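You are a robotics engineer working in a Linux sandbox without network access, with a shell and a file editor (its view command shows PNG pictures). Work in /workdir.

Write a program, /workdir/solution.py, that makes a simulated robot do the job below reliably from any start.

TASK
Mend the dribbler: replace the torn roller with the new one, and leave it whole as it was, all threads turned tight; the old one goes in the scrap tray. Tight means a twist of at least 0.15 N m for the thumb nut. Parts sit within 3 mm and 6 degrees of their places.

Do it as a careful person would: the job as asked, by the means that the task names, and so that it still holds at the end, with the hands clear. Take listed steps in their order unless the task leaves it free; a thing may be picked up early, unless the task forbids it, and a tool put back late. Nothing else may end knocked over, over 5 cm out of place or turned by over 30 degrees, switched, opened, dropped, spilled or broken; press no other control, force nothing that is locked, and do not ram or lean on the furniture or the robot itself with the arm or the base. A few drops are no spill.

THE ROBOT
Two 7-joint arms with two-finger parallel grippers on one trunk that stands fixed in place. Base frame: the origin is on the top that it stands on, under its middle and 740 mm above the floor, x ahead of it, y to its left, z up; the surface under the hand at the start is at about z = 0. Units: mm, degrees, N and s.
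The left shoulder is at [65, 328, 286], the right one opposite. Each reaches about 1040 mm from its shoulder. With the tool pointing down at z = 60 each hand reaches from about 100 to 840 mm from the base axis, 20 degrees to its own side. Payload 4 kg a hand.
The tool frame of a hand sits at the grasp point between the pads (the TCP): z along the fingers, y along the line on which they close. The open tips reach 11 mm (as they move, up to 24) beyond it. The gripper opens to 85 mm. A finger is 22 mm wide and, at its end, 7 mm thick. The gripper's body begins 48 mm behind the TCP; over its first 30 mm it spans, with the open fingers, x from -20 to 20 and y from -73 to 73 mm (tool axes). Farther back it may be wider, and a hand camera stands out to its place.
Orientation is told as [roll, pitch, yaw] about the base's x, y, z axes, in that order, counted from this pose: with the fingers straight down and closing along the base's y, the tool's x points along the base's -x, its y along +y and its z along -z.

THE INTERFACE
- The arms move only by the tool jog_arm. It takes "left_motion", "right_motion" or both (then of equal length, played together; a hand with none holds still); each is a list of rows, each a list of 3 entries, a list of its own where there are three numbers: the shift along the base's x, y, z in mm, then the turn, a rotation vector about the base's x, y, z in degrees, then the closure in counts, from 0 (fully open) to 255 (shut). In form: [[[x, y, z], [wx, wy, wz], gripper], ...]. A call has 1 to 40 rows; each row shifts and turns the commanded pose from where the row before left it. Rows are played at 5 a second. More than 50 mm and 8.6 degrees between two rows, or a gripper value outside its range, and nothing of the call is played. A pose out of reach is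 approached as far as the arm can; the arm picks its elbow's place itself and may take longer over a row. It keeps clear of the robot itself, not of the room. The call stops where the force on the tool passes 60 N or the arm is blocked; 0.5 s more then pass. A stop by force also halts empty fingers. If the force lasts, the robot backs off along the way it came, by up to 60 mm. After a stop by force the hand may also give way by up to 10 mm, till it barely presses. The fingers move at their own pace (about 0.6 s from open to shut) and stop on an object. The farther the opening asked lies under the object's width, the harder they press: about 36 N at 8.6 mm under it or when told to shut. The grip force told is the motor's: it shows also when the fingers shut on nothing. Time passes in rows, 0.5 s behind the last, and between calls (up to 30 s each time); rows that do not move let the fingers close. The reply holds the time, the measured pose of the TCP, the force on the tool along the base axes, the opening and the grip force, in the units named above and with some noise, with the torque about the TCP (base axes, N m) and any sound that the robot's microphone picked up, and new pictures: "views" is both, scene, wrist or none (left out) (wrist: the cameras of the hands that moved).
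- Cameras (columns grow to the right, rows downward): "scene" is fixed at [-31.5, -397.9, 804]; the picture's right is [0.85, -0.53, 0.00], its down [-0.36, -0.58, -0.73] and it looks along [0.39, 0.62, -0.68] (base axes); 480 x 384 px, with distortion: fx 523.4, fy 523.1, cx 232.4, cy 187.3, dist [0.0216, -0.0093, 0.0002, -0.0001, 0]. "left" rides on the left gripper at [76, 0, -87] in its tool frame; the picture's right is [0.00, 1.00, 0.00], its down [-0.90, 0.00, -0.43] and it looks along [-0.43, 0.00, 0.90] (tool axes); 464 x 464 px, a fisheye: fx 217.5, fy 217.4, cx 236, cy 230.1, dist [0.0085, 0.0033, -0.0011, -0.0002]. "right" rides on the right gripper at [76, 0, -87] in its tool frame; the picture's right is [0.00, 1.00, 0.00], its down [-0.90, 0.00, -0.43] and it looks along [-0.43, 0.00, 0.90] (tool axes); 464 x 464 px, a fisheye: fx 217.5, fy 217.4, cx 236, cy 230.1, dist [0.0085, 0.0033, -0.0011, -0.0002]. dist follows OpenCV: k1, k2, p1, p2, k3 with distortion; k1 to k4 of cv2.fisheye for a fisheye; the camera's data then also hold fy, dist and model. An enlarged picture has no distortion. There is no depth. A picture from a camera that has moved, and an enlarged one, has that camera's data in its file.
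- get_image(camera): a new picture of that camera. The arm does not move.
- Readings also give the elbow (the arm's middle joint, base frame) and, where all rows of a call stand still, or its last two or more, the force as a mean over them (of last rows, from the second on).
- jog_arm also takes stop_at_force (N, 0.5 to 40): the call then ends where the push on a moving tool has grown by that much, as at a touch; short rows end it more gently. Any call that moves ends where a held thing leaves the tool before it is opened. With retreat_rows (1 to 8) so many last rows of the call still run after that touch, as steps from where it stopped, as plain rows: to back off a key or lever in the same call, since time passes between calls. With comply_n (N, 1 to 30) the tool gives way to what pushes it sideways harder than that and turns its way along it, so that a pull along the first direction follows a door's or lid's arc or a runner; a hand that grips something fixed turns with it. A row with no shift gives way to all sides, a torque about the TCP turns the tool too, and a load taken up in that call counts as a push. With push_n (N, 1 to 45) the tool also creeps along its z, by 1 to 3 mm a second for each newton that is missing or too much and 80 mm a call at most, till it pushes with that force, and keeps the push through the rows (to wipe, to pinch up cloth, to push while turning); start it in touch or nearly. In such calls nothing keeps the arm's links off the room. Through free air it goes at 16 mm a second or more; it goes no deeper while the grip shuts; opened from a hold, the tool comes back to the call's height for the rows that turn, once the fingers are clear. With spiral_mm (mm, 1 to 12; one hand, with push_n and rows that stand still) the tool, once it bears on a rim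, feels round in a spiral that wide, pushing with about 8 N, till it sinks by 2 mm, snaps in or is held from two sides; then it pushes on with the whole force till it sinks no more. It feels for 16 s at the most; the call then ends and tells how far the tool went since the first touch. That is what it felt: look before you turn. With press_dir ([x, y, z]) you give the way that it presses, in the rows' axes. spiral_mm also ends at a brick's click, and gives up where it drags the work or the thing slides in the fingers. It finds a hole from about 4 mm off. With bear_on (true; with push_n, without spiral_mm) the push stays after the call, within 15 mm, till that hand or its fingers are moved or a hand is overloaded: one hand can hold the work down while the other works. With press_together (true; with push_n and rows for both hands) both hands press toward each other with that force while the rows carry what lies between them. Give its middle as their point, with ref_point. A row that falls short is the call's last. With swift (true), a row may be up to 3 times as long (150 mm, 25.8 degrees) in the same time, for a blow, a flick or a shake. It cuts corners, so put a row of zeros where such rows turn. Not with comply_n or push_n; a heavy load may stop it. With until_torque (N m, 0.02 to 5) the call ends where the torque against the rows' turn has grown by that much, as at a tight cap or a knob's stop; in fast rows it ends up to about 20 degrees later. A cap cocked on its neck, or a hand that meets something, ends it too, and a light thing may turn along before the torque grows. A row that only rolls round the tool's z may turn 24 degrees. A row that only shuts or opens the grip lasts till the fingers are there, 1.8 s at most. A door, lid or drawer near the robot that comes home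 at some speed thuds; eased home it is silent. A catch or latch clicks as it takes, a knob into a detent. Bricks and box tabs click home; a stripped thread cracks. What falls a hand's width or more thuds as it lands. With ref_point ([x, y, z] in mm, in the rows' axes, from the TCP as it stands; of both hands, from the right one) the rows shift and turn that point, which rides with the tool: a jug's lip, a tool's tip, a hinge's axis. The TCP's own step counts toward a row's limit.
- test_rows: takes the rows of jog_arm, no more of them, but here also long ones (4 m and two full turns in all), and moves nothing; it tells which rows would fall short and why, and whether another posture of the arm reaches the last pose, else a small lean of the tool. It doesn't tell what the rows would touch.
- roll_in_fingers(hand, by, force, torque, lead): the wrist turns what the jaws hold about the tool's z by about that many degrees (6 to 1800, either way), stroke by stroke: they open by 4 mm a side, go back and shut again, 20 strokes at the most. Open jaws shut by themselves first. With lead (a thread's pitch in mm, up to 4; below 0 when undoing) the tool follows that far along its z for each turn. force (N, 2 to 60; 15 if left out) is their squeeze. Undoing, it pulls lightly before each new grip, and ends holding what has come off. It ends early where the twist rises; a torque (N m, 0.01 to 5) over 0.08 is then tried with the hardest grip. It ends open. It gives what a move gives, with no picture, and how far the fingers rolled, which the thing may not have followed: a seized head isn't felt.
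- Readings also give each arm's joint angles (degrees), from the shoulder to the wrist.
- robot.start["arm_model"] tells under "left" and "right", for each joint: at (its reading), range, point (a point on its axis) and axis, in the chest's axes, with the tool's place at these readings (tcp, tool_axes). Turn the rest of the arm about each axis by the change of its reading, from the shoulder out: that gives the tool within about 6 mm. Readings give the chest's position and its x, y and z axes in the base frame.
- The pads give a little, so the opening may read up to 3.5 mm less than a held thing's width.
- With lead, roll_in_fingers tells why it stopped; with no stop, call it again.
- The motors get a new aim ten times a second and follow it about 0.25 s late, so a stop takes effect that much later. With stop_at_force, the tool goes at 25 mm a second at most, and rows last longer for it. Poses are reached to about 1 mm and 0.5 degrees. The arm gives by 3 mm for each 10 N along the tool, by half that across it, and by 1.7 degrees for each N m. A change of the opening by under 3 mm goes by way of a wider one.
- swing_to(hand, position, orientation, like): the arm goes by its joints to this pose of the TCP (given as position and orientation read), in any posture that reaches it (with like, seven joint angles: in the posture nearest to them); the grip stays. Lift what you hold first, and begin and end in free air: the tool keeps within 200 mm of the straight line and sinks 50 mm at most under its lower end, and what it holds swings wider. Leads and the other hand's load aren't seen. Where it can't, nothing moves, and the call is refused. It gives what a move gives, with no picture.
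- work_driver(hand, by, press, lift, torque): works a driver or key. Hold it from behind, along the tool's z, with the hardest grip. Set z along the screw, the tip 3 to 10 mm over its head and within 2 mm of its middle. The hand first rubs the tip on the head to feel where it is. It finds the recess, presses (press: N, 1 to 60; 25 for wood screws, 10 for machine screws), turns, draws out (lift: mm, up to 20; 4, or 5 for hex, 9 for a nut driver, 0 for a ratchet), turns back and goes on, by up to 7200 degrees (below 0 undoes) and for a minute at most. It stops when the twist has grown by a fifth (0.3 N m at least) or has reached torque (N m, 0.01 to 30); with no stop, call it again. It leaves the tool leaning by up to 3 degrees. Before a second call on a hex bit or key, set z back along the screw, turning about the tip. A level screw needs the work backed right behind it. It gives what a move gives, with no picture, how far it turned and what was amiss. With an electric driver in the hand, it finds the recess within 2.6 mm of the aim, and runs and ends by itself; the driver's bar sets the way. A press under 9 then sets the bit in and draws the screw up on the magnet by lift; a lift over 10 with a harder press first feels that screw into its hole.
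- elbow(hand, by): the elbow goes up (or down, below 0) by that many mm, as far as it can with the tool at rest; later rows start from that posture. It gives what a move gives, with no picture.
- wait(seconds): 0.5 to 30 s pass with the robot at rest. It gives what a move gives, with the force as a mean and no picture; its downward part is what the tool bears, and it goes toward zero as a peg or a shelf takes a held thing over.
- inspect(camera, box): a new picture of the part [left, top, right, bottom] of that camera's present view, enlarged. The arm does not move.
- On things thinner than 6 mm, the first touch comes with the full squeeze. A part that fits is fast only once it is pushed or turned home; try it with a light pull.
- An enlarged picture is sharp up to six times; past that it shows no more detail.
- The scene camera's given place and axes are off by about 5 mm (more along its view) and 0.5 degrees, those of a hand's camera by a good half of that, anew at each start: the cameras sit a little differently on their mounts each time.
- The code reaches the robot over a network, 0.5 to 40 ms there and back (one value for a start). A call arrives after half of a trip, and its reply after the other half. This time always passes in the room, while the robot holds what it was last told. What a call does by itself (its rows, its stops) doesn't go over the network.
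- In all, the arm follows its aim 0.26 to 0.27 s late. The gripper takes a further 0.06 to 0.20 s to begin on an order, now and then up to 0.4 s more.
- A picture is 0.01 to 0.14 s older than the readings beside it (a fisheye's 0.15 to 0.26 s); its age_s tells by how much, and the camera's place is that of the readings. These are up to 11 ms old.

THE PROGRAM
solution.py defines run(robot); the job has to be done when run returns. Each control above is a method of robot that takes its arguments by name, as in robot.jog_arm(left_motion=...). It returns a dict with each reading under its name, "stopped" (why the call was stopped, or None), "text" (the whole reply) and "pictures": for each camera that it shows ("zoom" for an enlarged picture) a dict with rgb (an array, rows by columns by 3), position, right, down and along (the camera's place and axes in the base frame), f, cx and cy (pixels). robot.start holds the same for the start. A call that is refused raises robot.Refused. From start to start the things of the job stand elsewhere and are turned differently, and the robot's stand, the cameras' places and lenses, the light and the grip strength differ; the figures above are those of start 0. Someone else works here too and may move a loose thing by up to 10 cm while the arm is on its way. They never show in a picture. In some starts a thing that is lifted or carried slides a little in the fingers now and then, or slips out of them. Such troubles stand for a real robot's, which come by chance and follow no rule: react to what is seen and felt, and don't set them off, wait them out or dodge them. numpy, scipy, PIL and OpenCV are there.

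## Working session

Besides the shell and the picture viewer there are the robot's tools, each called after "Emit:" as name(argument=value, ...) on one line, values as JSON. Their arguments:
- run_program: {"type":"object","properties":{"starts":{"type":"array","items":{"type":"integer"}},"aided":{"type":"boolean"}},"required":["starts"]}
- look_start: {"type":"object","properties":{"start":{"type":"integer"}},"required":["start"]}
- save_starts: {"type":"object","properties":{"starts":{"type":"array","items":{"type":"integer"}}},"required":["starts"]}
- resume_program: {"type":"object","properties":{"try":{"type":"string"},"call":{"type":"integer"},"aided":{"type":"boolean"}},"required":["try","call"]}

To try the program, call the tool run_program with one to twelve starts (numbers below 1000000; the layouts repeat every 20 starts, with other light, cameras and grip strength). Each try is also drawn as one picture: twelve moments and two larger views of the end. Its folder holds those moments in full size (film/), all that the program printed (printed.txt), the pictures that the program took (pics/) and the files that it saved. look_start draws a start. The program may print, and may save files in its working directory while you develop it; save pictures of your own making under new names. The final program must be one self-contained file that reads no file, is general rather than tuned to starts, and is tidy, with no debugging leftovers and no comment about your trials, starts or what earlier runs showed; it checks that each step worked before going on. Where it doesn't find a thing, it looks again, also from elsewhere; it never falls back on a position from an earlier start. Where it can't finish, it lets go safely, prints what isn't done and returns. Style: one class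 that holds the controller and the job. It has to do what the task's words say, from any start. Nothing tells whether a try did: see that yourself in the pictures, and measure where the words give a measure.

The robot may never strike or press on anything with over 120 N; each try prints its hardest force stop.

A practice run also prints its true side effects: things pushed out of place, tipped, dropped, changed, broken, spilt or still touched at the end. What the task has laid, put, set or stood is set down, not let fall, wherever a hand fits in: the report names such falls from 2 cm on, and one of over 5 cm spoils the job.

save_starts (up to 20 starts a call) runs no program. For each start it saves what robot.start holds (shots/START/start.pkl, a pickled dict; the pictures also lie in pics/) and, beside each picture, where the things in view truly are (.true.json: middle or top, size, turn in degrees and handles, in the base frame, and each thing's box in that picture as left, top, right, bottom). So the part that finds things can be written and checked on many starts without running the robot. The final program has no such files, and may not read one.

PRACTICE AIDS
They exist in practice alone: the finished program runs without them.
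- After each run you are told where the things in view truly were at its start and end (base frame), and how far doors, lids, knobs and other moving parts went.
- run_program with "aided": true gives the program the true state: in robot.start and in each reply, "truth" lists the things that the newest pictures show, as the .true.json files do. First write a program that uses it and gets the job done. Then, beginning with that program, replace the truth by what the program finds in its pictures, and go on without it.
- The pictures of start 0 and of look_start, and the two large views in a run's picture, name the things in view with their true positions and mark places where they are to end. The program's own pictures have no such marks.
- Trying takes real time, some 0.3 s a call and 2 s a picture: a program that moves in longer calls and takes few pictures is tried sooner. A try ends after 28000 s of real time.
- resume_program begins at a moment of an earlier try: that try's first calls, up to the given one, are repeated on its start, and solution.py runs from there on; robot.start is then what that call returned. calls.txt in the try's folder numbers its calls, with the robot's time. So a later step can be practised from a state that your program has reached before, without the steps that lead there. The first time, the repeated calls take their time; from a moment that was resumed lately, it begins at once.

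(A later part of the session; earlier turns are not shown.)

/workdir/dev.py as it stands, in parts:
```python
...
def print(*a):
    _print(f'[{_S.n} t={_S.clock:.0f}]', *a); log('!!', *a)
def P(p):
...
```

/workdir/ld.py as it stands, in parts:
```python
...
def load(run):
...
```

```bash
cd /workdir && sed -n 800,1250p main.py
```

```text
        item = self.load
        self.move(level(z=18) @ goal, 20)
        if not self.feel_to(level(z=-10) @ goal, 2.5) or self.aim[2, 3] > goal[2, 3] + 15:
            raise LookupError(f'the {item.name} did not come to rest where it should')
        self.clutter[footprint(apply(self.aim @ self.held, item.bounds))] = 32
        self.set_fingers(item.opening)
        self.move(self.aim @ level(z=-45), 15)

    def look_past_load(self, points):
        """An enlarged picture of these points, with the load masked too."""
        cam = self.look_close(points)
        fill_hull(cam.hidden, project(cam, apply(self.tool() @ self.held, self.load.bounds * 1.1)))
        return cam

    def park(self):
        """Lays the load on the bare table."""
        item = self.load
        for _ in range(5):
            goal = self.free_place()
            try:
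                self.travel(level(z=60) @ goal)
                ground = np.vstack([ring(share * item.room, 0) for share in (.3, .5)]) + goal[:3, 3] * [1, 1, 0]
                cam = self.look_past_load(ground)
                shown = ground[visible(cam, project(cam, ground)[None])[0]]
                if len(shown) == 0 or not_table(colours(cam, shown)).mean() < .25:
                    return self.lay(goal)
            except LookupError:
                if not self.load:
                    raise
            self.bad_places.append(goal)
        raise RuntimeError(f'the {item.name} cannot be put down')

    def clear_away(self, item):
        self.hold(item)
        self.park()

    def persist(self, step, *arguments):
        """Does a step, and begins it anew if a part turns out not to be where it should."""
        for _ in range(8):
            try:
                return step(*arguments)
            except LookupError as trouble:
                print(f'Trying again: {trouble}.')
        raise RuntimeError('the step failed every time')

    # ------------------------------------------------------------ getting ready

    def get_ready(self):
        views = []
        for hand in ('left', 'right'):
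            self.use(hand)
            views.append(from_above(camera(self.robot.start['pictures'][hand], self.aim @ self.mount, self.tint)))
        sightings = [pose for pose in map(spot_dribbler, views) if pose is not None]
        self.dribbler = sightings[-1] if sightings else self.seek_dribbler()
        worker, idle = ('right', 'left') if gap(self.dribbler, self.shoulder('right')) < 620 else ('left', 'right')
        self.use(idle)
        self.stand_aside(views[0].bare | views[1].bare)
        self.idle = self.aim
        self.use(worker)
        self.persist(self.calibrate)

    def seek_dribbler(self):
        """Looks all round with each hand, from higher up."""
        for hand in ('right', 'left'):
            self.use(hand)
            place = np.r_[self.aim[:2, 3], 400]
            self.move(frame(place, self.aim[:3, :3]))
            for wrist in (135, 45, -45, -135):
                self.glide(self.upright(place, wrist))
                pose = spot_dribbler(from_above(self.look()))
                if pose is not None:
                    return pose
        raise RuntimeError('the dribbler is not to be seen')

    def stand_aside(self, bare):
        """Takes the idle hand high and away from the work, but keeps it well over the table."""
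        over_table = footprint(np.vstack([GRID[bare], apply(self.shoulder(), ring(130, 0))]))
        inside = ndimage.distance_transform_edt(over_table) * CELL
        reach = norm(GRID[..., :2] - self.shoulder()[:2, 3], axis=-1)
        away = norm(GRID[..., :2] - self.dribbler[:2, 3], axis=-1)
        score = np.minimum(inside, 160) * 2 + np.minimum(away, 360) - reach / 10
        score[(reach < 215) | (reach > 450) | (GRID[..., 0] < 230)] = -np.inf
        place = GRID[np.unravel_index(score.argmax(), score.shape)] + 400 * UP
        self.move(level(z=400 - self.aim[2, 3]) @ self.aim)
        self.glide(self.upright(place, np.clip(self.wrist(), -140, 140)), 25)

    def calibrate(self):
        """Finds the dribbler's exact pose and the camera's on the hand from views all round."""
        self.dribbler = self.search(spot_dribbler, 'dribbler')
        cams, sense = [], 1 if self.wrist() > 0 else -1
        for wrist, x, y, z in ((135, 40, -50, 175), (135, 30, 45, 125), (45, 30, -45, 150),
                               (-45, 30, 45, 130), (-45, 40, -50, 175), (-135, 30, 45, 150)):
            self.travel(self.upright(self.dribbler[:3, 3], sense * wrist) @ DOWN @ level(x, y, z) @ DOWN)
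            cams.append(self.look_close(apply(self.dribbler, np.vstack([PLATE, *STUDS]))))

        def scene(x):
            pose, slip = self.dribbler @ level(x[0], x[1], 0, x[2]), nudged(np.eye(4), x[3:])
            moved = [SimpleNamespace(**{**vars(cam), 'pose': cam.pose @ slip}) for cam in cams]
            return [(cam, *item) for cam in moved
                    for item in ((pose, PLATE_OUTLINE), (pose @ BRIDGE_SEAT, BRIDGE_OUTLINE))]

        x, quality = fit(scene, [8, 8, 5, 3, 3, 3, .5, .5, .5])
        if quality < .5:
            raise LookupError('the dribbler does not look as it should')
        self.dribbler = self.dribbler @ level(x[0], x[1], 0, x[2])
        self.mount = self.mount @ nudged(np.eye(4), x[3:])

    # ------------------------------------------------------------ the thumb nuts

    def straddle(self, seat, rise):
        """Puts the open fingers round a nut that is this high over its seat, with the wrist in the middle."""
        self.travel(self.upright(seat[:3, 3] + 65 * UP, 0), NUT_OPENING)
        if self.feel_to(self.upright(seat[:3, 3] + (rise + NUT.hold + 7) * UP, 0), 5, 4):
            self.move(level(z=30) @ self.aim)
            raise LookupError('something is in the way of the fingers at a thumb nut')

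    def regrip(self, seat, rise, wrist):
        """Lets go of a nut on its stud, rolls the wrist to this angle and takes the nut again."""
        self.opening = NUT_OPENING
        over = self.upright(seat[:3, 3] + (rise + NUT.hold + 7) * UP, self.wrist())
        rows = [self.row()] * 2 + self.rows_to(over) + self.rolling(wrist - self.wrist()) + [self.row(-7 * UP)]
        if self.play(rows) or not self.settle():
            raise RuntimeError('the fingers met something at a thumb nut')
        self.set_fingers(SHUT)
        if not -5 < self.reading('gripper_width') - NUT.width < 2.5:
            self.set_fingers(NUT_OPENING)
            raise LookupError('the thumb nut is not on its stud')

    def comes_off(self):
        """Pulls lightly at the nut in the fingers, and tells whether it follows."""
        before = self.tool()[2, 3]
        self.play([self.row(5 * UP)] + [self.row()] * 3)
        follows = self.tool()[2, 3] - before > 3 and self.reading('mean force')[2] > -3
        self.play([self.row(-5 * UP)])
        return follows

    def unscrew(self, seat):
        """Ends with the nut off its thread, in the fingers."""
        self.straddle(seat, 0)
        for stroke in range(24):
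            rise = min(stroke * STROKE_RISE, THREAD_RISE)
            self.regrip(seat, rise, -SWING)
            self.play(self.rolling(2 * SWING) + [self.row(STROKE_RISE * UP)])
            if rise > THREAD_RISE - 1.5 and self.comes_off() and self.reading('gripper_width') > NUT.width - 5:
                self.load, self.held = NUT, DOWN @ level(z=-NUT.hold)
                return
        raise RuntimeError('a thumb nut does not come off')

    def take_nut_off(self, index):
        self.survey()
        self.persist(self.unscrew, self.dribbler @ NUT_SEATS[index])
        self.fast_nuts[index] = False
        self.persist(self.clear_away, NUT)

    def put_nut_on(self, seat):
        """Lowers a nut over the stud, down to where the thread begins."""
        self.hold(NUT)
        start = level(z=THREAD_RISE) @ seat
        self.travel(self.upright(start[:3, 3] + (NUT.hold + 25) * UP, np.clip(self.wrist(), -SWING, SWING)))
        self.measure_load()
        goal = frame(start[:3, 3] - self.aim[:3, :3] @ self.held[:3, 3], self.aim[:3, :3])
        self.move(level(z=14) @ goal, 15)
        self.feel_to(level(z=-4) @ goal)
        if self.aim[2, 3] > goal[2, 3] + 4.5:
            self.play([self.row()] * 5, push_n=8, spiral_mm=4)
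        if not -3.5 < self.aim[2, 3] - goal[2, 3] < 4.5:
            self.park()
            raise LookupError('the thumb nut did not go over the stud')
        self.set_fingers(NUT_OPENING)

    def start_thread(self, seat):
        for _ in range(5):
            self.regrip(seat, THREAD_RISE, SWING)
            self.play([self.row(-2 * UP)] + self.rolling(-2 * SWING), until_torque=.15)
            if not self.comes_off():
                return
        self.set_fingers(NUT_OPENING)
        raise LookupError('the thread does not take the thumb nut')

    def bears_twist(self, seat):
        """Turns the nut on in small steps, and tells whether it stands firm against the full twist."""
        self.regrip(seat, 0, 40)
        twists = [0.]
        for _ in range(26):
            self.play(self.rolling(-3) + [self.row()])
            twists.append(self.reading('moment')[2])
            if np.mean(twists[-2:]) > TIGHT:
                return True
        return np.convolve(twists, np.ones(3) / 3).max() > .19

    def nut_is_down(self, seat):
        """Lets go of a nut and feels for its top with the shut fingers."""
        top = frame(apply(seat, [0, 0, NUT.bounds[:, 2].max() + TIP]), self.aim[:3, :3])
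        self.set_fingers(NUT_OPENING)
        self.move(level(z=10) @ top, 15)
        self.set_fingers(SHUT)
        touched = self.feel_to(level(z=-4) @ top)
        rise = self.aim[2, 3] - top[2, 3]
        self.move(level(z=25) @ top, 15)
        return touched and rise < 2

    def screw_on(self, index):
        seat = self.dribbler @ NUT_SEATS[index]
        self.put_nut_on(seat)
        self.straddle(seat, THREAD_RISE)
        self.start_thread(seat)
        for stroke in range(1, 20):
            self.regrip(seat, max(THREAD_RISE - stroke * STROKE_RISE, 0), SWING)
            rows = [self.row(-STROKE_RISE * UP)] + self.rolling(-2 * SWING)
            if self.play(rows, until_torque=.15) and self.bears_twist(seat):
                break
        else:
            raise RuntimeError('a thumb nut does not get tight')
        if not self.nut_is_down(seat):
            self.unscrew(seat)
            raise LookupError('the thumb nut jammed on its thread')
        self.fast_nuts[index] = True

    # ------------------------------------------------------------ the bridge and the rollers

    def take_bridge_off(self):
        self.persist(self.clear_away, BRIDGE)
        self.covered = False

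    def find_tray(self):
        self.tray = self.search(
            lambda view: next(iter(patches(view, red(view.c) > .5, 25, (140, 190), (82, 128))), None), 'scrap tray')

    def take_torn_roller(self):
        """Takes it from its seat or, if the fingers find nothing there, from wherever it lies."""
        pose = self.dribbler @ ROLLER_SEAT
        grasp = min((pose @ level(z=TORN_ROLLER.hold, yaw=yaw) @ DOWN for yaw in (0, 180)), key=self.strain)
        self.travel(level(z=45) @ grasp, TORN_ROLLER.opening)
        try:
            self.take(TORN_ROLLER, pose, grasp)
        except LookupError:
            self.fetch(TORN_ROLLER)

    def scrap_torn_roller(self):
        self.find_tray()
        if not self.load:
            self.take_torn_roller()
        lying = [level(*self.tray[:2, 3], 13, heading(self.tray) + yaw) @ inv(self.held) for yaw in (0, 180)]
        goal = min(lying, key=self.strain)
        self.travel(level(z=90) @ goal)
        tray = level(z=-self.tray[2, 3]) @ self.tray
        cam = self.look_past_load(apply(tray, TRAY))
        moved, quality = fit_pose([cam], tray, [TRAY_OUTLINE], [10, 10, .01, .01, .01, 8])
        if quality < .4:
            raise LookupError('the scrap tray has moved')
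        goal = moved @ inv(tray) @ goal
        self.lay(goal)
        floor = apply(moved, [[x, y, 12] for x in range(-30, 31, 4) for y in range(-36, 37, 2)])
        if red(colours(self.look_close(floor), floor)).mean() > .88:
            raise LookupError('the torn roller is not in the scrap tray')

    def bring_over(self, seat, height):
        """Carries the load to this height over its seat, and gives the tool pose that seats it."""
        self.travel(level(z=height + 15) @ seat @ inv(self.held))
        self.measure_load()
        goal = seat @ inv(self.held)
        if goal[2, 2] > -np.cos(np.radians(8)):
            self.park()
            raise LookupError('the part has turned in the fingers')
        self.move(level(z=height) @ goal, 15)
        return goal

    def check_seated(self, item, seat):
        self.move(level(z=30) @ self.aim, 15)
        error = inv(seat) @ self.locate(item, [seat], level(z=25) @ self.aim)
        if norm(error[:3, 3]) > 4.5 or norm(turn_vector(error[:3, :3])) > 4:
            raise LookupError(f'the {item.name} does not sit right')

    def seat_new_roller(self):
        seat = self.dribbler @ ROLLER_SEAT
        self.hold(NEW_ROLLER, seat)
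        if abs(self.held[0, 3]) > 10:
            self.park()
            self.fetch(NEW_ROLLER, seat)
        goal = self.bring_over(seat, 15)
        self.feel_to(level(z=-2.5) @ goal)
        for swing in (1.5, 3):
            if self.aim[2, 3] < goal[2, 3] + 3:
                break
            along = seat[:3, 0] * swing / 8
            wiggle = [self.row(along)] * 8 + [self.row(-along)] * 16 + [self.row(along)] * 8
            self.play([self.row()] * 3 + wiggle, push_n=3)
            self.feel_to(level(z=-2.5) @ goal)
        if self.aim[2, 3] > goal[2, 3] + 3:
            self.park()
            raise LookupError('the new roller did not go into its seat')
        self.set_fingers(NEW_ROLLER.opening)
        self.check_seated(NEW_ROLLER, seat)

    def seat_bridge(self):
        seat = self.dribbler @ BRIDGE_SEAT
        self.hold(BRIDGE, seat)
        goal = self.bring_over(seat, 28)
        self.feel_to(level(z=-3) @ goal, 2, 4)
        if self.aim[2, 3] > goal[2, 3] + 3:
            self.play([self.row()] * 5, push_n=8, spiral_mm=4)
        if self.aim[2, 3] > goal[2, 3] + 3:
            self.park()
            raise LookupError('the bridge did not go over the studs')
        self.set_fingers(BRIDGE.opening)
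        self.check_seated(BRIDGE, seat)
        self.covered = True

    # ------------------------------------------------------------ the job

    def let_go(self):
        """Lays down what the hand still holds, and takes the hand clear."""
        try:
            if self.load:
                self.park()
            self.set_fingers(max(self.opening, NUT_OPENING))
            self.move(level(z=max(250 - self.aim[2, 3], 0)) @ self.aim)
        except (LookupError, RuntimeError, self.robot.Refused) as trouble:
            print(f'The hand could not be taken clear: {trouble}.')

    def mend(self):
        steps = [
            ('find the dribbler', self.get_ready),
            ('take the first nut off', lambda: self.take_nut_off(0)),
            ('take the second nut off', lambda: self.take_nut_off(1)),
            ('take the bridge off', self.take_bridge_off),
            ('put the torn roller in the scrap tray', lambda: self.persist(self.scrap_torn_roller)),
            ('seat the new roller', lambda: self.persist(self.seat_new_roller)),
            ('put the bridge back', lambda: self.persist(self.seat_bridge)),
            ('screw the first nut tight', lambda: self.persist(self.screw_on, 0)),
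            ('screw the second nut tight', lambda: self.persist(self.screw_on, 1)),
        ]
        for done, (_, step) in enumerate(steps):
            try:
                step()
            except (LookupError, RuntimeError, self.robot.Refused) as trouble:
                print(f'Stopped: {trouble}. Not done: {"; ".join(name for name, _ in steps[done:])}.')
                break
        else:
            print('The dribbler is mended.')
        self.let_go()


def run(robot):
    DribblerMender(robot).mend()
```

```bash
cd /workdir && cat dev.py build.sh tw1.py ld.py ov.py ed.py; ls
```

```text
# ======================= DEV HARNESS =======================
import pickle, time, traceback
np.set_printoptions(precision=2, suppress=True, linewidth=200)
_LOG = open('log.txt', 'w')
_S = SimpleNamespace(n=0, truth=[], m=None, depth=0, pics=[], clock=0)
def log(*a):
    _print(' ' * _S.depth, *a, file=_LOG); _LOG.flush()
_print = print
def print(*a):
    _print(f'[{_S.n} t={_S.clock:.0f}]', *a); log('!!', *a)
def P(p):
    if isinstance(p, np.ndarray) and p.shape == (4, 4):
        q = p @ DOWN if p[2, 2] < 0 else p
        return f'{p[:3, 3]} {Rotation.from_matrix(q[:3, :3]).as_euler("xyz", degrees=True)}'
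    if isinstance(p, np.ndarray) and p.size > 20: return '[..]'
    if hasattr(p, 'name'): return p.name
    if isinstance(p, tuple): return ' '.join(map(P, p))
    if isinstance(p, (SimpleNamespace, list)) or callable(p): return '.'
    return str(p)
class Proxy:
    def __init__(s, r): s.r = r; s.start = r.start; s.Refused = r.Refused
    def __getattr__(s, name):
        def f(**k):
            r = getattr(s.r, name)(**k); _S.n += 1; m = _S.m; h = m.hand
            if r.get('truth'): _S.truth = r['truth']
            if h + '_position' in r:
                _S.clock = r['clock']
                rows = k.get(h + '_motion', [])
                o = {a: b for a, b in k.items() if 'motion' not in a}
                log(f'#{_S.n} {r["clock"]:.0f} {len(rows)}r', o or '', r[h + '_position'], r[h + '_orientation'], 'F', r.get(h + '_mean force', r[h + '_contact_force']), 'M', r[h + '_moment'], 'w', r[h + '_gripper_width'], 'j7', r[h + '_joint angles'][6], 'ez', round(r[h + '_elbow'][2]), (r['stopped'] or '')[:110])
                extra = [l for l in r['text'].split('\n') if l and not l.startswith(('left_', 'right_', 'chest', 'clock')) and 'truth' not in l[:10]]
                extra = [l for l in extra if any(w in l.lower() for w in ('sound', 'thud', 'click', 'crack', 'hear', 'spiral', 'sank', 'short', 'reach'))]
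                if extra: log('   >>', ' | '.join(extra)[:300])
            else:
                log(f'#{_S.n}', name, k)
            return r
        return f
def truth(*names):
    for t in _S.truth:
        if any(n in t['name'] for n in names): log('   TRUTH', t['name'], t.get('centre'), t.get('yaw'), t.get('tilt'))
def _wrap(name, after=None):
    f = getattr(DribblerMender, name)
    def g(self, *a, **k):
        log('>', name, *map(P, a)); _S.depth += 1
        try:
            r = f(self, *a, **k)
            if r is not None and name not in ('survey',): log('=', P(r))
            if after: after(self, r, *a)
            return r
        finally: _S.depth -= 1
    setattr(DribblerMender, name, g)
def _keep(name):
    f = getattr(DribblerMender, name)
    def g(self, *a):
        cam = f(self, *a)
        _S.pics.append((_S.n, {k: v for k, v in vars(cam).items() if k != 'rgb'} | {'hidden': None if cam.hidden is None else np.packbits(cam.hidden)},
                        dict(tool=self.tool(), held=self.held, load=self.load and self.load.name, dribbler=self.dribbler, truth=_S.truth, mount=self.mount)))
        pickle.dump(_S.pics, open('pics.pkl', 'wb'))
        return cam
    setattr(DribblerMender, name, g)
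_keep('look'); _keep('look_close')
_fit = fit
def fit(scene, spread, reaches=(24, 12, 6, 3)):
    x, q = _fit(scene, spread, reaches); log('   fit', x, round(q, 2)); return x, q
for _n in ('stand_aside', 'survey', 'plan_grasp', 'take', 'fetch', 'lay', 'park', 'unscrew', 'put_nut_on', 'bears_twist', 'screw_on', 'straddle', 'start_thread', 'nut_is_down', 'free_place', 'scrap_torn_roller', 'bring_over', 'check_seated', 'seat_new_roller', 'seat_bridge', 'spot_part', 'let_go'):
    if hasattr(DribblerMender, _n): _wrap(_n)
_wrap('calibrate', lambda m, r: (log('dribbler', P(m.dribbler), 'mount', m.mount[:3, 3]), truth('bridge')))
_wrap('locate', lambda m, r, item, *a: truth(item.name))
_wrap('measure_load', lambda m, r: (log('held', P(m.held), 'world', P(m.tool() @ m.held)), truth(m.load.name)))
_wrap('find_tray', lambda m, r: (log('tray', P(m.tray)), truth('tray')))
def run(robot):
    m = _S.m = DribblerMender(Proxy(robot))
    if 'TWEAK' in globals(): TWEAK(m)
    try:
        m.mend()
    except Exception:
        print(traceback.format_exc())
    print('end')
#!/bin/sh
cat main.py dev.py $1 > solution.py

def run(robot):
    m = _S.m = DribblerMender(Proxy(robot))
    m.get_ready()
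    seat = m.dribbler @ BRIDGE_SEAT
    for wrist in (120, 20):
      over = m.upright(seat[:3,3] + 70*UP, wrist)
      for side in (55, 0, -55, 0):
        m.travel(over @ level(y=side), 46)
        for k in range(3):
            cam = m.look_close(apply(seat, BRIDGE.bounds))
            pose, q = fit_pose([cam], seat, BRIDGE.outlines, [4, 4, .01, .01, .01, 3], reaches=(8,4,3))
            print(side, k, (inv(over) @ m.tool())[:3,3], m.reading('orientation'), (inv(over) @ pose)[:2,3], round(q,2))
            if k < 2: m.reply = m.robot.wait(seconds=.5)
from main import *
import pickle,glob
from PIL import Image
np.set_printoptions(precision=2,suppress=True,linewidth=190)
def load(run):
    p=pickle.load(open(f'runs/{run}/pics.pkl','rb'))
    fs=sorted(f for f in glob.glob(f'runs/{run}/pics/*.png') if '/000_' not in f)
    fs.sort(key=lambda f:int(f.split('/')[-1].split('_')[0]))
    out={}
    for (n,c,s),f in zip(p,fs[-len(p):] if len(fs)>len(p) else fs):
        cam=SimpleNamespace(**c); cam.rgb=np.array(Image.open(f).convert('RGB'),np.float32); cam.file=f
        if cam.hidden is not None: cam.hidden=np.unpackbits(cam.hidden)[:cam.rgb.shape[0]*cam.rgb.shape[1]].reshape(cam.rgb.shape[:2])
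        out[n]=(cam,SimpleNamespace(**s))
    return out
from ld import *
def overlay(cam, pose, outlines, extra=None, reach=6, scale=1):
    img=np.ascontiguousarray(cam.rgb.clip(0,255).astype(np.uint8))
    if scale!=1: img=cv2.resize(img,None,fx=scale,fy=scale,interpolation=cv2.INTER_CUBIC)
    S=lambda p: tuple(int(round(v)) for v in (np.array(p)+.5)*scale-.5)
    for o in outlines:
        px=project(cam,apply(pose,o.rim(cam,pose)))
        for a,b in zip(px,np.roll(px,-1,0)): cv2.line(img,S(a),S(b),(0,255,255),1)
        pts,n,m,_=trace(cam,pose,o,reach)
        for p in m: cv2.circle(img,S(p),1,(255,0,255),-1)
    if cam.hidden is not None:
        h=cv2.resize(cam.hidden,img.shape[1::-1],interpolation=cv2.INTER_NEAREST)
        cs=cv2.findContours(h,cv2.RETR_LIST,cv2.CHAIN_APPROX_NONE)[0]; cv2.drawContours(img,cs,-1,(255,255,0),1)
    return img
def sheet(imgs, cols, name='m.png'):
    h=max(i.shape[0] for i in imgs); w=max(i.shape[1] for i in imgs)
    rows=(len(imgs)+cols-1)//cols
    out=np.zeros((rows*h,cols*w,3),np.uint8)
    for k,i in enumerate(imgs): out[k//cols*h:k//cols*h+i.shape[0],k%cols*w:k%cols*w+i.shape[1]]=i
    Image.fromarray(out).save(name)
def edit(*pairs, f='/workdir/main.py'):
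    s = open(f).read()
    for a, b in zip(pairs[::2], pairs[1::2]):
        assert s.count(a) == 1, (s.count(a), a)
        s = s.replace(a, b)
    open(f, 'w').write(s)
base.py
build.sh
dev.py
e1.py
ed.py
ld.py
m.png
main.py
main_v1.py
mont.py
mounts.pkl
ov.py
pics
runs
shots
solution.py
st1.py
start0
t1.py
t10.py
t11.py
t12.py
t13.py
t14.py
t15.py
t16.py
t2.py
t3.py
t4.py
t5.py
t6.py
t7.py
t8.py
t9.py
tr.py
tw1.py
v1.py
vis0.py
```

```bash
cd /workdir && ls runs | tail -40; for s in 5 8 9; do echo "== $s"; cat runs/015_start$s/printed.txt | head -40; done; cat runs/011_start10/printed.txt | head -30
```

```text
002_start0
003_start0
004_start0
005_start0
006_start0
007_start0
008_start0
008_start10
008_start12
008_start17
008_start19
008_start2
008_start3
008_start6
009_start0
010_start0
011_start0
011_start10
011_start2
011_start3
012_start2
013_start10
013_start12
013_start2
013_start3
014_start10
014_start12
014_start2
015_start1
015_start11
015_start13
015_start14
015_start15
015_start16
015_start18
015_start4
015_start5
015_start7
015_start8
015_start9
== 5
[243 t=437] Trying again: the thumb nut did not lie as it should in the fingers.
[261 t=458] Trying again: the thumb nut slipped out of the fingers.
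[286 t=501] Trying again: the hand did not get to [373.  54. 119.].
[299 t=514] Trying again: the thumb nut has moved.
[312 t=528] Trying again: the thumb nut has moved.
[325 t=542] Trying again: the thumb nut has moved.
[338 t=555] Trying again: the thumb nut has moved.
[351 t=568] Trying again: the thumb nut has moved.
[351 t=568] Stopped: the step failed every time. Not done: screw the first nut tight; screw the second nut tight.
[353 t=570] end
== 8
[129 t=284] Trying again: the bridge slipped out of the fingers.
[130 t=285] Trying again: the hand did not get to [359.  99. 119.].
[143 t=296] Trying again: the bridge has moved.
[223 t=414] Trying again: the new roller slipped out of the fingers.
[235 t=437] Trying again: the new roller has moved.
[242 t=455] Trying again: the hand did not get to [473. 321. 106.].
[248 t=470] Trying again: the hand did not get to [464. 326. 106.].
[254 t=484] Trying again: the hand did not get to [467. 327. 106.].
[260 t=499] Trying again: the hand did not get to [466. 324. 106.].
[266 t=513] Trying again: the hand did not get to [466. 324. 106.].
[272 t=528] Trying again: the hand did not get to [465. 324. 106.].
[272 t=528] Stopped: the step failed every time. Not done: seat the new roller; put the bridge back; screw the first nut tight; screw the second nut tight.
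[274 t=530] The hand could not be taken clear: the hand did not get to [460. 272. 250.].
[274 t=530] end
== 9
[59 t=134] Trying again: the thumb nut slipped out of the fingers.
[70 t=149] Trying again: the thumb nut is not where it was.
[79 t=165] Trying again: the thumb nut is not where it was.
[90 t=182] Trying again: the thumb nut is not where it was.
[101 t=199] Trying again: the thumb nut is not where it was.
[112 t=216] Trying again: the thumb nut is not where it was.
[123 t=233] Trying again: the thumb nut is not where it was.
[132 t=249] Trying again: the thumb nut is not where it was.
[132 t=249] Stopped: the step failed every time. Not done: take the first nut off; take the second nut off; take the bridge off; put the torn roller in the scrap tray; seat the new roller; put the bridge back; screw the first nut tight; screw the second nut tight.
[134 t=253] end
[65 t=155] Trying again: the thumb nut slipped out of the fingers.
[127 t=301] Trying again: the thumb nut slipped out of the fingers.
[173 t=382] Trying again: there is no room for the fingers round the new roller.
[175 t=383] Trying again: there is no room for the fingers round the new roller.
[177 t=385] Trying again: there is no room for the fingers round the new roller.
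[179 t=386] Trying again: there is no room for the fingers round the new roller.
[181 t=388] Trying again: there is no room for the fingers round the new roller.
[183 t=389] Trying again: there is no room for the fingers round the new roller.
[185 t=391] Trying again: there is no room for the fingers round the new roller.
[185 t=391] Stopped: the step failed every time. Not done: seat the new roller; put the bridge back; screw the first nut tight; screw the second nut tight.
[187 t=393] end
```

```bash
cd /workdir && for s in 5 8 9; do echo "== $s"; grep -n -B6 -A1 "slipped\|left the tool" runs/015_start$s/log.txt | cut -c1-260 | head -90; done
```

```text
== 5
420-       fit [-0.11 -0.12  0.    0.    0.   -1.02] 0.85
421-    > take thumb nut [239.41  50.25   0.37] [ 0.11 -0.14 91.52] [239.47  50.19  27.87] [0.14 0.11 1.52]
422-     #257 451 9r {'stop_at_force': 4} [240.1, 48.7, 27.8] [0.1, 0.0, 1.5] F [-0.7, -0.4, 0.3] M [0.0, 0.01, 0.01] w 35.7 j7 100.7 ez 607 
423-     #258 452 1r  [240.1, 48.8, 27.9] [0.1, 0.0, 1.6] F [-0.14, -0.03, 0.48] M [0.03, 0.0, -0.05] w 23.6 j7 100.7 ez 611 
424-     #259 454 6r {'stop_at_force': 15} [240.8, 50.0, 52.4] [0.1, 0.0, 1.5] F [-0.2, -0.9, -0.7] M [-0.01, -0.01, -0.02] w 23.6 j7 101.6 ez 621 
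425-   #260 456 4r  [240.4, 50.7, 117.0] [0.1, 0.0, 1.5] F [0.2, 0.8, 0.1] M [0.02, 0.0, 0.0] w 23.6 j7 103.9 ez 649 
426:   #261 458 6r  [372.2, 50.7, 118.2] [0.0, 0.1, -11.9] F [-0.8, -0.1, 0.1] M [0.0, 0.01, 0.04] w 0.1 j7 107.9 ez 618 stopped in row 6 (right hand): the held thing left the tool; the commanded pose is now the measured one
427-      >> heard: thud
428: !! Trying again: the thumb nut slipped out of the fingers.
429- > screw_on 0
== 8
164-  #126 inspect {'camera': 'right', 'box': [151, 147, 324, 321]}
165-     fit [-0.12  0.01 -0.   -0.    0.   -0.14] 0.99
166-  > take bridge [359.97  99.11  46.57] [ 0.08 -0.79 -0.16] [359.49  99.07  81.56] [ 0.08 -0.79 -0.16]
167-   #127 281 9r {'stop_at_force': 4} [358.7, 98.2, 80.3] [0.0, -0.7, -0.2] F [0.2, -0.3, -0.3] M [0.0, -0.02, 0.02] w 46.4 j7 115.0 ez 592 
168-   #128 282 1r  [359.1, 99.0, 81.4] [0.3, -0.8, -0.1] F [-0.34, 1.22, 0.32] M [-0.01, -0.01, 0.02] w 29.8 j7 115.3 ez 593 
169-   #129 284 5r {'stop_at_force': 15} [359.0, 97.6, 105.4] [0.3, -0.8, -0.1] F [0.6, -0.1, -0.1] M [0.0, 0.02, -0.02] w 0.0 j7 116.6 ez 606 
170: !! Trying again: the bridge slipped out of the fingers.
171- > fetch bridge None
172-  > survey 40 -50 0
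173:   #130 285 2r  [359.2, 97.8, 105.7] [0.3, -0.9, -0.1] F [-0.4, -0.6, 0.8] M [0.01, -0.01, -0.04] w 0.0 j7 116.5 ez 604 stopped in row 1 (right hand): the held thing left the tool; the commanded pose is now the measured one
174- !! Trying again: the hand did not get to [359.  99. 119.].
--
350-    #220 410 9r {'stop_at_force': 4} [453.3, 279.8, 26.5] [0.0, -0.2, 112.0] F [0.0, 0.2, 0.1] M [-0.01, 0.03, -0.06] w 32.2 j7 -117.3 ez 355 
351-    #221 411 1r  [453.0, 279.6, 27.2] [0.2, -0.7, 112.0] F [0.16, 0.14, -0.06] M [0.0, 0.0, 0.02] w 17.7 j7 -116.9 ez 357 
352-    #222 412 5r {'stop_at_force': 15} [453.9, 279.9, 51.3] [0.1, -0.7, 112.0] F [-0.4, -0.5, -0.3] M [0.04, 0.0, 0.02] w 17.7 j7 -118.0 ez 364 
353-  > bring_over [349.06  99.96  40.  ] [  0.     0.   -90.09] 15
354-   #223 414 4r  [451.8, 279.8, 116.6] [-0.2, -0.7, 112.0] F [-0.1, -0.6, 0.9] M [0.0, 0.02, -0.04] w 0.1 j7 -124.6 ez 372 
355-      >> heard: thud
356: !! Trying again: the new roller slipped out of the fingers.
357- > seat_new_roller
== 9
65-  #56 129 4r  [371.4, 54.0, 92.5] [0.0, -0.1, -8.6] F [0.02, 0.32, -0.01] M [0.0, 0.0, 0.0] w 23.1 j7 76.6 ez 517 
66-  #57 130 1r  [371.4, 54.2, 87.8] [0.1, -0.2, -8.6] F [0.5, 1.1, -0.8] M [0.01, -0.06, 0.03] w 23.1 j7 76.3 ez 516 
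67- > park
68-  > free_place
69-   = [240.   30.   27.5] [ 0.    0.   -8.61]
70-  #58 132 3r  [371.3, 55.3, 119.1] [0.1, -0.2, -8.6] F [0.1, 0.3, -0.2] M [0.01, -0.02, -0.06] w 23.1 j7 78.3 ez 531 
71:  #59 134 6r  [238.5, 30.0, 119.1] [0.1, -0.4, -8.6] F [0.4, -0.1, -0.5] M [0.02, -0.01, 0.0] w 0.1 j7 58.8 ez 576 stopped in row 6 (right hand): the held thing left the tool; the commanded pose is now the measured one
72: !! Trying again: the thumb nut slipped out of the fingers.
73- > fetch thumb nut None
```

```bash
cd /workdir && cat > t17.py <<'E'
import json,glob,numpy as np
for s in range(20):
    T={}
    for f in glob.glob(f'shots/{s}/pics/*.true.json'):
        d=json.load(open(f))
        for t in (d if isinstance(d,list) else d.get('things',d)):
            T[t['name']]=t
    if s==0: print(T)
    out=[]
    for n,t in T.items():
        c=t.get('centre') or t.get('middle') or t.get('top')
        if any(k in n for k in('new','tray','bridge','leaf')): out.append(f"{n[:10]} {np.round(c[:2]).astype(int)} d={np.hypot(c[0]-65,c[1]+328):.0f}")
    print(s,' | '.join(sorted(out)))
E
python3 t17.py; grep -h "held \[" runs/015_start{5,8,9}/log.txt runs/011_start10/log.txt| cut -c1-200; grep -h -A3 "> stand_aside" runs/015_start{5,8}/log.txt runs/014*/log.txt | cut -c1-200
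```

```text
{'new roller': {'name': 'new roller', 'centre': [471.0, 82.0, 9.0], 'size': [97.0, 18.0, 18.0], 'yaw': 40.0, 'tilt': 176, 'foot_top_z': [-1.0, 19.0], 'box': [134, 204, 166, 236]}, 'bearing bridge': {'name': 'bearing bridge', 'centre': [360.0, 100.0, 58.0], 'size': [108.0, 46.0, 25.0], 'yaw': -90.0, 'tilt': 0, 'foot_top_z': [46.0, 71.0], 'box': [116, 164, 171, 191]}, 'thumb nut': {'name': 'thumb nut', 'centre': [372.0, 54.0, 62.0], 'size': [24.0, 24.0, 14.0], 'yaw': -90.0, 'tilt': 0, 'foot_top_z': [55.0, 69.0], 'box': [115, 180, 128, 194]}, 'torn roller': {'name': 'torn roller', 'centre': [349.0, 100.0, 40.0], 'size': [97.0, 18.0, 18.0], 'yaw': -90.0, 'tilt': 0, 'foot_top_z': [31.0, 49.0]}, 'scrap': {'name': 'scrap', 'top': [445.0, -135.0, 4.0], 'size': [154.0, 94.0], 'yaw': -90.0}, 'roller rest': {'name': 'roller rest', 'centre': [300.0, -90.0, 6.0], 'size': [70.0, 100.0, 11.0], 'yaw': -90.0, 'tilt': 0, 'foot_top_z': [0.0, 11.0], 'box': [62, 131, 101, 179]}, 'scrap tray': {'name': 'scrap tray', 'centre': [445.0, -135.0, 15.0], 'size': [160.0, 100.0, 30.0], 'yaw': -90.0, 'tilt': 0, 'foot_top_z': [0.0, 30.0], 'box': [49, 192, 106, 233]}, 'leaflet': {'name': 'leaflet', 'centre': [612.0, 301.0, 133.0], 'size': [420.0, 193.0, 265.0], 'yaw': -91.0, 'tilt': 0, 'foot_top_z': [0.0, 265.0], 'box': [142, 235, 363, 369]}}
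0 bearing br [360 100] d=520 | leaflet [612 301] d=834 | new roller [471  82] d=577 | scrap tray [ 445 -135] d=426
1 bearing br [360 100] d=520 | leaflet [560 250] d=761 | new roller [228  89] d=448 | scrap tray [ 445 -135] d=426
2 bearing br [325 -99] d=346 | leaflet [424 151] d=599 | new roller [382  10] d=463 | scrap tray [ 552 -205] d=502
3 bearing br [360 100] d=520 | leaflet [586 190] d=735 | new roller [425  90] d=552 | scrap tray [ 445 -135] d=426
4 bearing br [360 100] d=520 | leaflet [552 204] d=721 | new roller [244  30] d=400 | scrap tray [ 445 -135] d=426
5 bearing br [360 100] d=520 | leaflet [522 305] d=781 | new roller [380 -40] d=427 | scrap tray [ 445 -135] d=426
6 bearing br [360 100] d=520 | leaflet [608 244] d=789 | new roller [426  25] d=505 | scrap tray [ 445 -135] d=426
7 bearing br [360 100] d=520 | leaflet [580 276] d=794 | new roller [204 -78] d=286 | scrap tray [ 445 -135] d=426
8 bearing br [360 100] d=520 | leaflet [625 126] d=721 | new roller [428 157] d=606 | scrap tray [ 445 -135] d=426
9 bearing br [360 100] d=520 | leaflet [535 278] d=767 | new roller [207 133] d=482 | scrap tray [ 445 -135] d=426
10 bearing br [360 100] d=520 | leaflet [534 278] d=766 | new roller [320  86] d=486 | scrap tray [ 445 -135] d=426
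11 bearing br [360 100] d=520 | leaflet [615 177] d=747 | new roller [461  -8] d=509 | scrap tray [173 -97] d=255
12 bearing br [ 361 -134] d=354 | leaflet [468 117] d=600 | new roller [ 493 -121] d=475 | scrap tray [ 587 -240] d=529
13 bearing br [360 100] d=520 | leaflet [585 185] d=730 | new roller [326 -30] d=396 | scrap tray [ 445 -135] d=426
14 bearing br [360 100] d=520 | leaflet [534 188] d=697 | new roller [ 200 -131] d=239 | scrap tray [ 445 -135] d=426
15 bearing br [360 100] d=520 | leaflet [578 297] d=809 | new roller [179  10] d=357 | scrap tray [ 445 -135] d=426
16 bearing br [360 100] d=520 | leaflet [621 119] d=713 | new roller [395 -17] d=453 | scrap tray [ 445 -135] d=426
17 bearing br [310  50] d=450 | leaflet [543 123] d=657 | new roller [395 148] d=579 | scrap tray [ 395 -185] d=360
18 bearing br [360 100] d=520 | leaflet [567 242] d=760 | new roller [ 169 -132] d=222 | scrap tray [ 445 -135] d=426
19 bearing br [360 100] d=520 | leaflet [549 276] d=774 | new roller [335 178] d=574 | scrap tray [ 445 -135] d=426
    held [ 7.71  0.24 17.56] [ -0.     1.   179.97] world [348.91 101.52  99.23] [ -0.2    1.1  -89.88]
    held [ 0.04  0.13 40.58] [-0.15 -1.66 -0.02] world [360.16 101.95  81.52] [-0.25 -1.66  0.03]
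    held [ 0.43  0.24 29.87] [  0.05   0.15 179.97] world [370.82  55.57  89.43] [ -0.15  -0.05 171.33]
 > stand_aside [..]
  #1 2 2r  [395.0, 234.6, 400.8] [0.0, -0.1, 0.0] F [-0.5, 0.6, -0.5] M [0.02, -0.02, 0.02] w 85.3 j7 158.3 ez 703 
  #2 4 12r  [241.7, 446.4, 397.2] [0.2, 0.0, 71.1] F [0.3, 0.5, -0.5] M [0.02, -0.01, -0.02] w 85.3 j7 147.9 ez 692 
 > calibrate
--
 > stand_aside [..]
  #1 2 4r  [386.4, 249.3, 401.0] [0.0, -0.1, 0.0] F [-0.3, -0.2, 0.2] M [-0.02, 0.03, -0.02] w 85.2 j7 132.6 ez 660 
  #2 5 12r  [234.6, 454.6, 400.3] [0.1, -0.1, 74.2] F [-0.1, 0.2, -0.6] M [0.01, 0.05, -0.01] w 85.2 j7 92.6 ez 637 
  #3 8 0r {'hand': 'left', 'by': 300} [234.9, 454.3, 400.1] [0.2, -0.1, 74.1] F [-0.2, 1.1, 0.8] M [-0.02, 0.03, 0.0] w 85.2 j7 130.7 ez 693 
--
 > stand_aside [..]
  #1 2 2r  [447.8, 307.0, 399.0] [0.0, -0.1, 0.0] F [0.0, 1.1, -0.1] M [-0.02, 0.0, -0.01] w 85.1 j7 155.0 ez 678 
  #2 4 11r  [241.6, 442.9, 400.0] [0.0, -0.1, 70.2] F [-0.2, 0.0, 0.5] M [-0.01, 0.01, 0.06] w 85.1 j7 162.2 ez 684 
 > calibrate
--
 > stand_aside [..]
  #1 2 2r  [459.4, 20.7, 399.9] [-0.1, 0.0, 0.1] F [0.2, 0.8, -0.4] M [-0.02, -0.01, -0.05] w 85.2 j7 137.7 ez 656 
  #2 5 13r  [231.2, 202.0, 399.6] [0.1, -0.2, 2.0] F [0.4, -0.5, 0.4] M [0.01, 0.02, -0.07] w 85.2 j7 147.0 ez 693 
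 > calibrate
--
 > stand_aside [..]
  #1 2 4r  [542.3, 44.6, 400.0] [-0.1, 0.0, 0.0] F [0.3, 0.4, 0.0] M [0.01, 0.0, 0.0] w 85.2 j7 144.2 ez 612 
  #2 6 15r  [228.8, 195.6, 400.0] [-0.1, -0.2, 0.6] F [0.4, -0.5, 0.0] M [0.01, 0.0, 0.01] w 85.2 j7 150.3 ez 694 
 > calibrate
```

```bash
cd /workdir && cp main.py main_v2.py && python3 - <<'E'
import pickle,numpy as np
s=pickle.load(open('shots/0/start.pkl','rb'))
for h in('left','right'):
    a=s['arm_model'][h]; P=np.array(a['point']); print(h,P.round(1),np.round(a['tcp'],1),a['range'])
    print(np.linalg.norm(P[3]-P[1]),np.linalg.norm(P[5]-P[3]),np.linalg.norm(np.array(a['tcp'])-P[5]))
E
grep -h "held \[" runs/01[345]*/log.txt | awk '{$1=$1};1' | sed 's/world.*//' | sort -k4 | head -90
```

```text
left [[  60.   330.  -128.3]
 [  64.8  327.6    0. ]
 [ 122.7  429.9  174.6]
 [ 170.5  531.9  352.4]
 [ 295.7  366.8  375.9]
 [ 361.4  284.4  386.2]
 [ 361.3  284.3  218.8]] [361.3 284.3  76.7] [[-175.0, 175.0], [-126.0, 126.0], [-175.0, 175.0], [2.0, 145.0], [-175.0, 175.0], [-117.0, 117.0], [-175.0, 175.0]]
420.8286349572709 314.39068052345317 309.50003231017604
right [[  60.  -330.  -128.3]
 [  61.9 -335.     0. ]
 [  97.  -328.7  207.5]
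 [ 125.8 -311.6  415.2]
 [ 280.3 -174.3  387.5]
 [ 360.8 -106.9  373.3]
 [ 360.7 -106.7  205.8]] [ 360.7 -106.7   63.8] [[-175.0, 175.0], [-126.0, 126.0], [-175.0, 175.0], [2.0, 145.0], [-175.0, 175.0], [-117.0, 117.0], [-175.0, 175.0]]
420.73959880191927 314.4561972676004 309.50008077543373
held [ 0.96 -0.01 26.03] [-0.02 0.27 0.04] 
held [ 2.78 -0.03 16.05] [ 0. -4.7 -0.21] 
held [ 0.11 -0.05 35.22] [ 0. 0.36 -179.83] 
held [ 0.2 -0.05 35.56] [ -0.16 0.36 -179.86] 
held [ 0.29 -0.06 27.23] [ 0.64 -0.31 -59.9 ] 
held [ 0.28 -0.08 16.79] [ -0. 1.12 179.92] 
held [ 6.45 -0.16 16.06] [0. 0.68 0.09] 
held [ 1.21 -0.31 26.2 ] [ -0.03 -0.24 -89.78] 
held [ 0.88 0.03 26.91] [ 0.34 0.56 -149.92] 
held [ 1.05 0.03 27.09] [ 0.14 -0.48 -29.97] 
held [ 1.84 0.03 34.37] [ 0.12 0.61 179.85] 
held [ 0.52 0.05 33.83] [ -0.11 -0.17 -179.91] 
held [ 0. 0.08 28.19] [ -0.04 0.11 -89.99] 
held [ 1.16 0.09 25.91] [ -0.25 -0.05 -30.16] 
held [ 0.04 0.13 40.58] [-0.15 -1.66 -0.02] 
held [ 0.99 0.17 28.18] [ -0.04 -0.1 179.99] 
held [ 1.78 0.21 17.95] [ -0. 0.89 180. ] 
held [ 0.2 0.23 27.88] [ 0.5 -0.04 -90.03] 
held [ 7.71 0.24 17.56] [ -0. 1. 179.97] 
held [ 0.43 0.24 29.87] [ 0.05 0.15 179.97] 
held [ 0.65 0.25 25.49] [ 0.52 -0.13 -89.74] 
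held [ 1.74 0.28 26.86] [ 1.11 0.03 -89.9 ] 
held [ 0.42 0.35 26.69] [ 0.21 -0.18 -30.01] 
held [ 0.95 0.38 25.75] [ 0.31 0.06 -60.2 ] 
held [ 0.22 0.39 26.1 ] [ -0.15 0.3 -30.03] 
held [ 0.78 0.41 28.19] [ -0.02 -0.08 -89.93] 
held [ 1.15 0.42 26.09] [ 0.45 -0.02 -90.01] 
held [ 1.87 0.62 25.98] [ -0.03 0.12 -29.99] 
held [ 0.67 0.7 37.18] [ -0.05 0.13 -179.89] 
held [ 0.66 0.8 33.59] [-0.12 -0.9 -0.09] 
held [-0.62 0.4 16.3 ] [-0. -0.64 0.29] 
held [-1.17 0.1 17.14] [-0. 0.48 0.02] 
held [-7.1 -0.02 18.25] [0. 0.33 0.39] 
held [-0.04 -0. 18.6 ] [ -0. -0.89 -179.95] 
held [-2.29 -0.05 18.69] [ -0. -0.55 -179.93] 
held [-1.31 -0.2 18.87] [0. 0.45 0.28] 
held [-0.11 0.06 19.14] [-0. 1.23 0.03] 
held [-1.09 -0.19 19.35] [0. 0.76 0.19] 
held [-0.44 0.06 26.02] [ 0.19 -0.35 -179.87] 
held [-0.12 0.05 26.94] [ -0.08 -0.07 -60. ] 
held [-0.85 -0.29 27.36] [ -0.15 -0.09 -90.09] 
held [-0.82 -0.06 27.76] [ 0.12 -0.07 -119.95] 
held [-1.23 0.37 28.14] [ -0.43 0.38 -59.83] 
held [-0.61 -0.01 33.88] [ 0.08 -0.03 -179.76] 
held [-0.39 -0.4 34.93] [ -0.2 -0.15 179.73] 
held [-0.99 0.62 35.24] [ 0.14 0.61 -179.74] 
held [-0.33 0.33 35.91] [ -0.06 0.75 -179.84] 
held [-0.59 0.21 36.24] [ -0.12 -0.22 -179.9 ] 
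```

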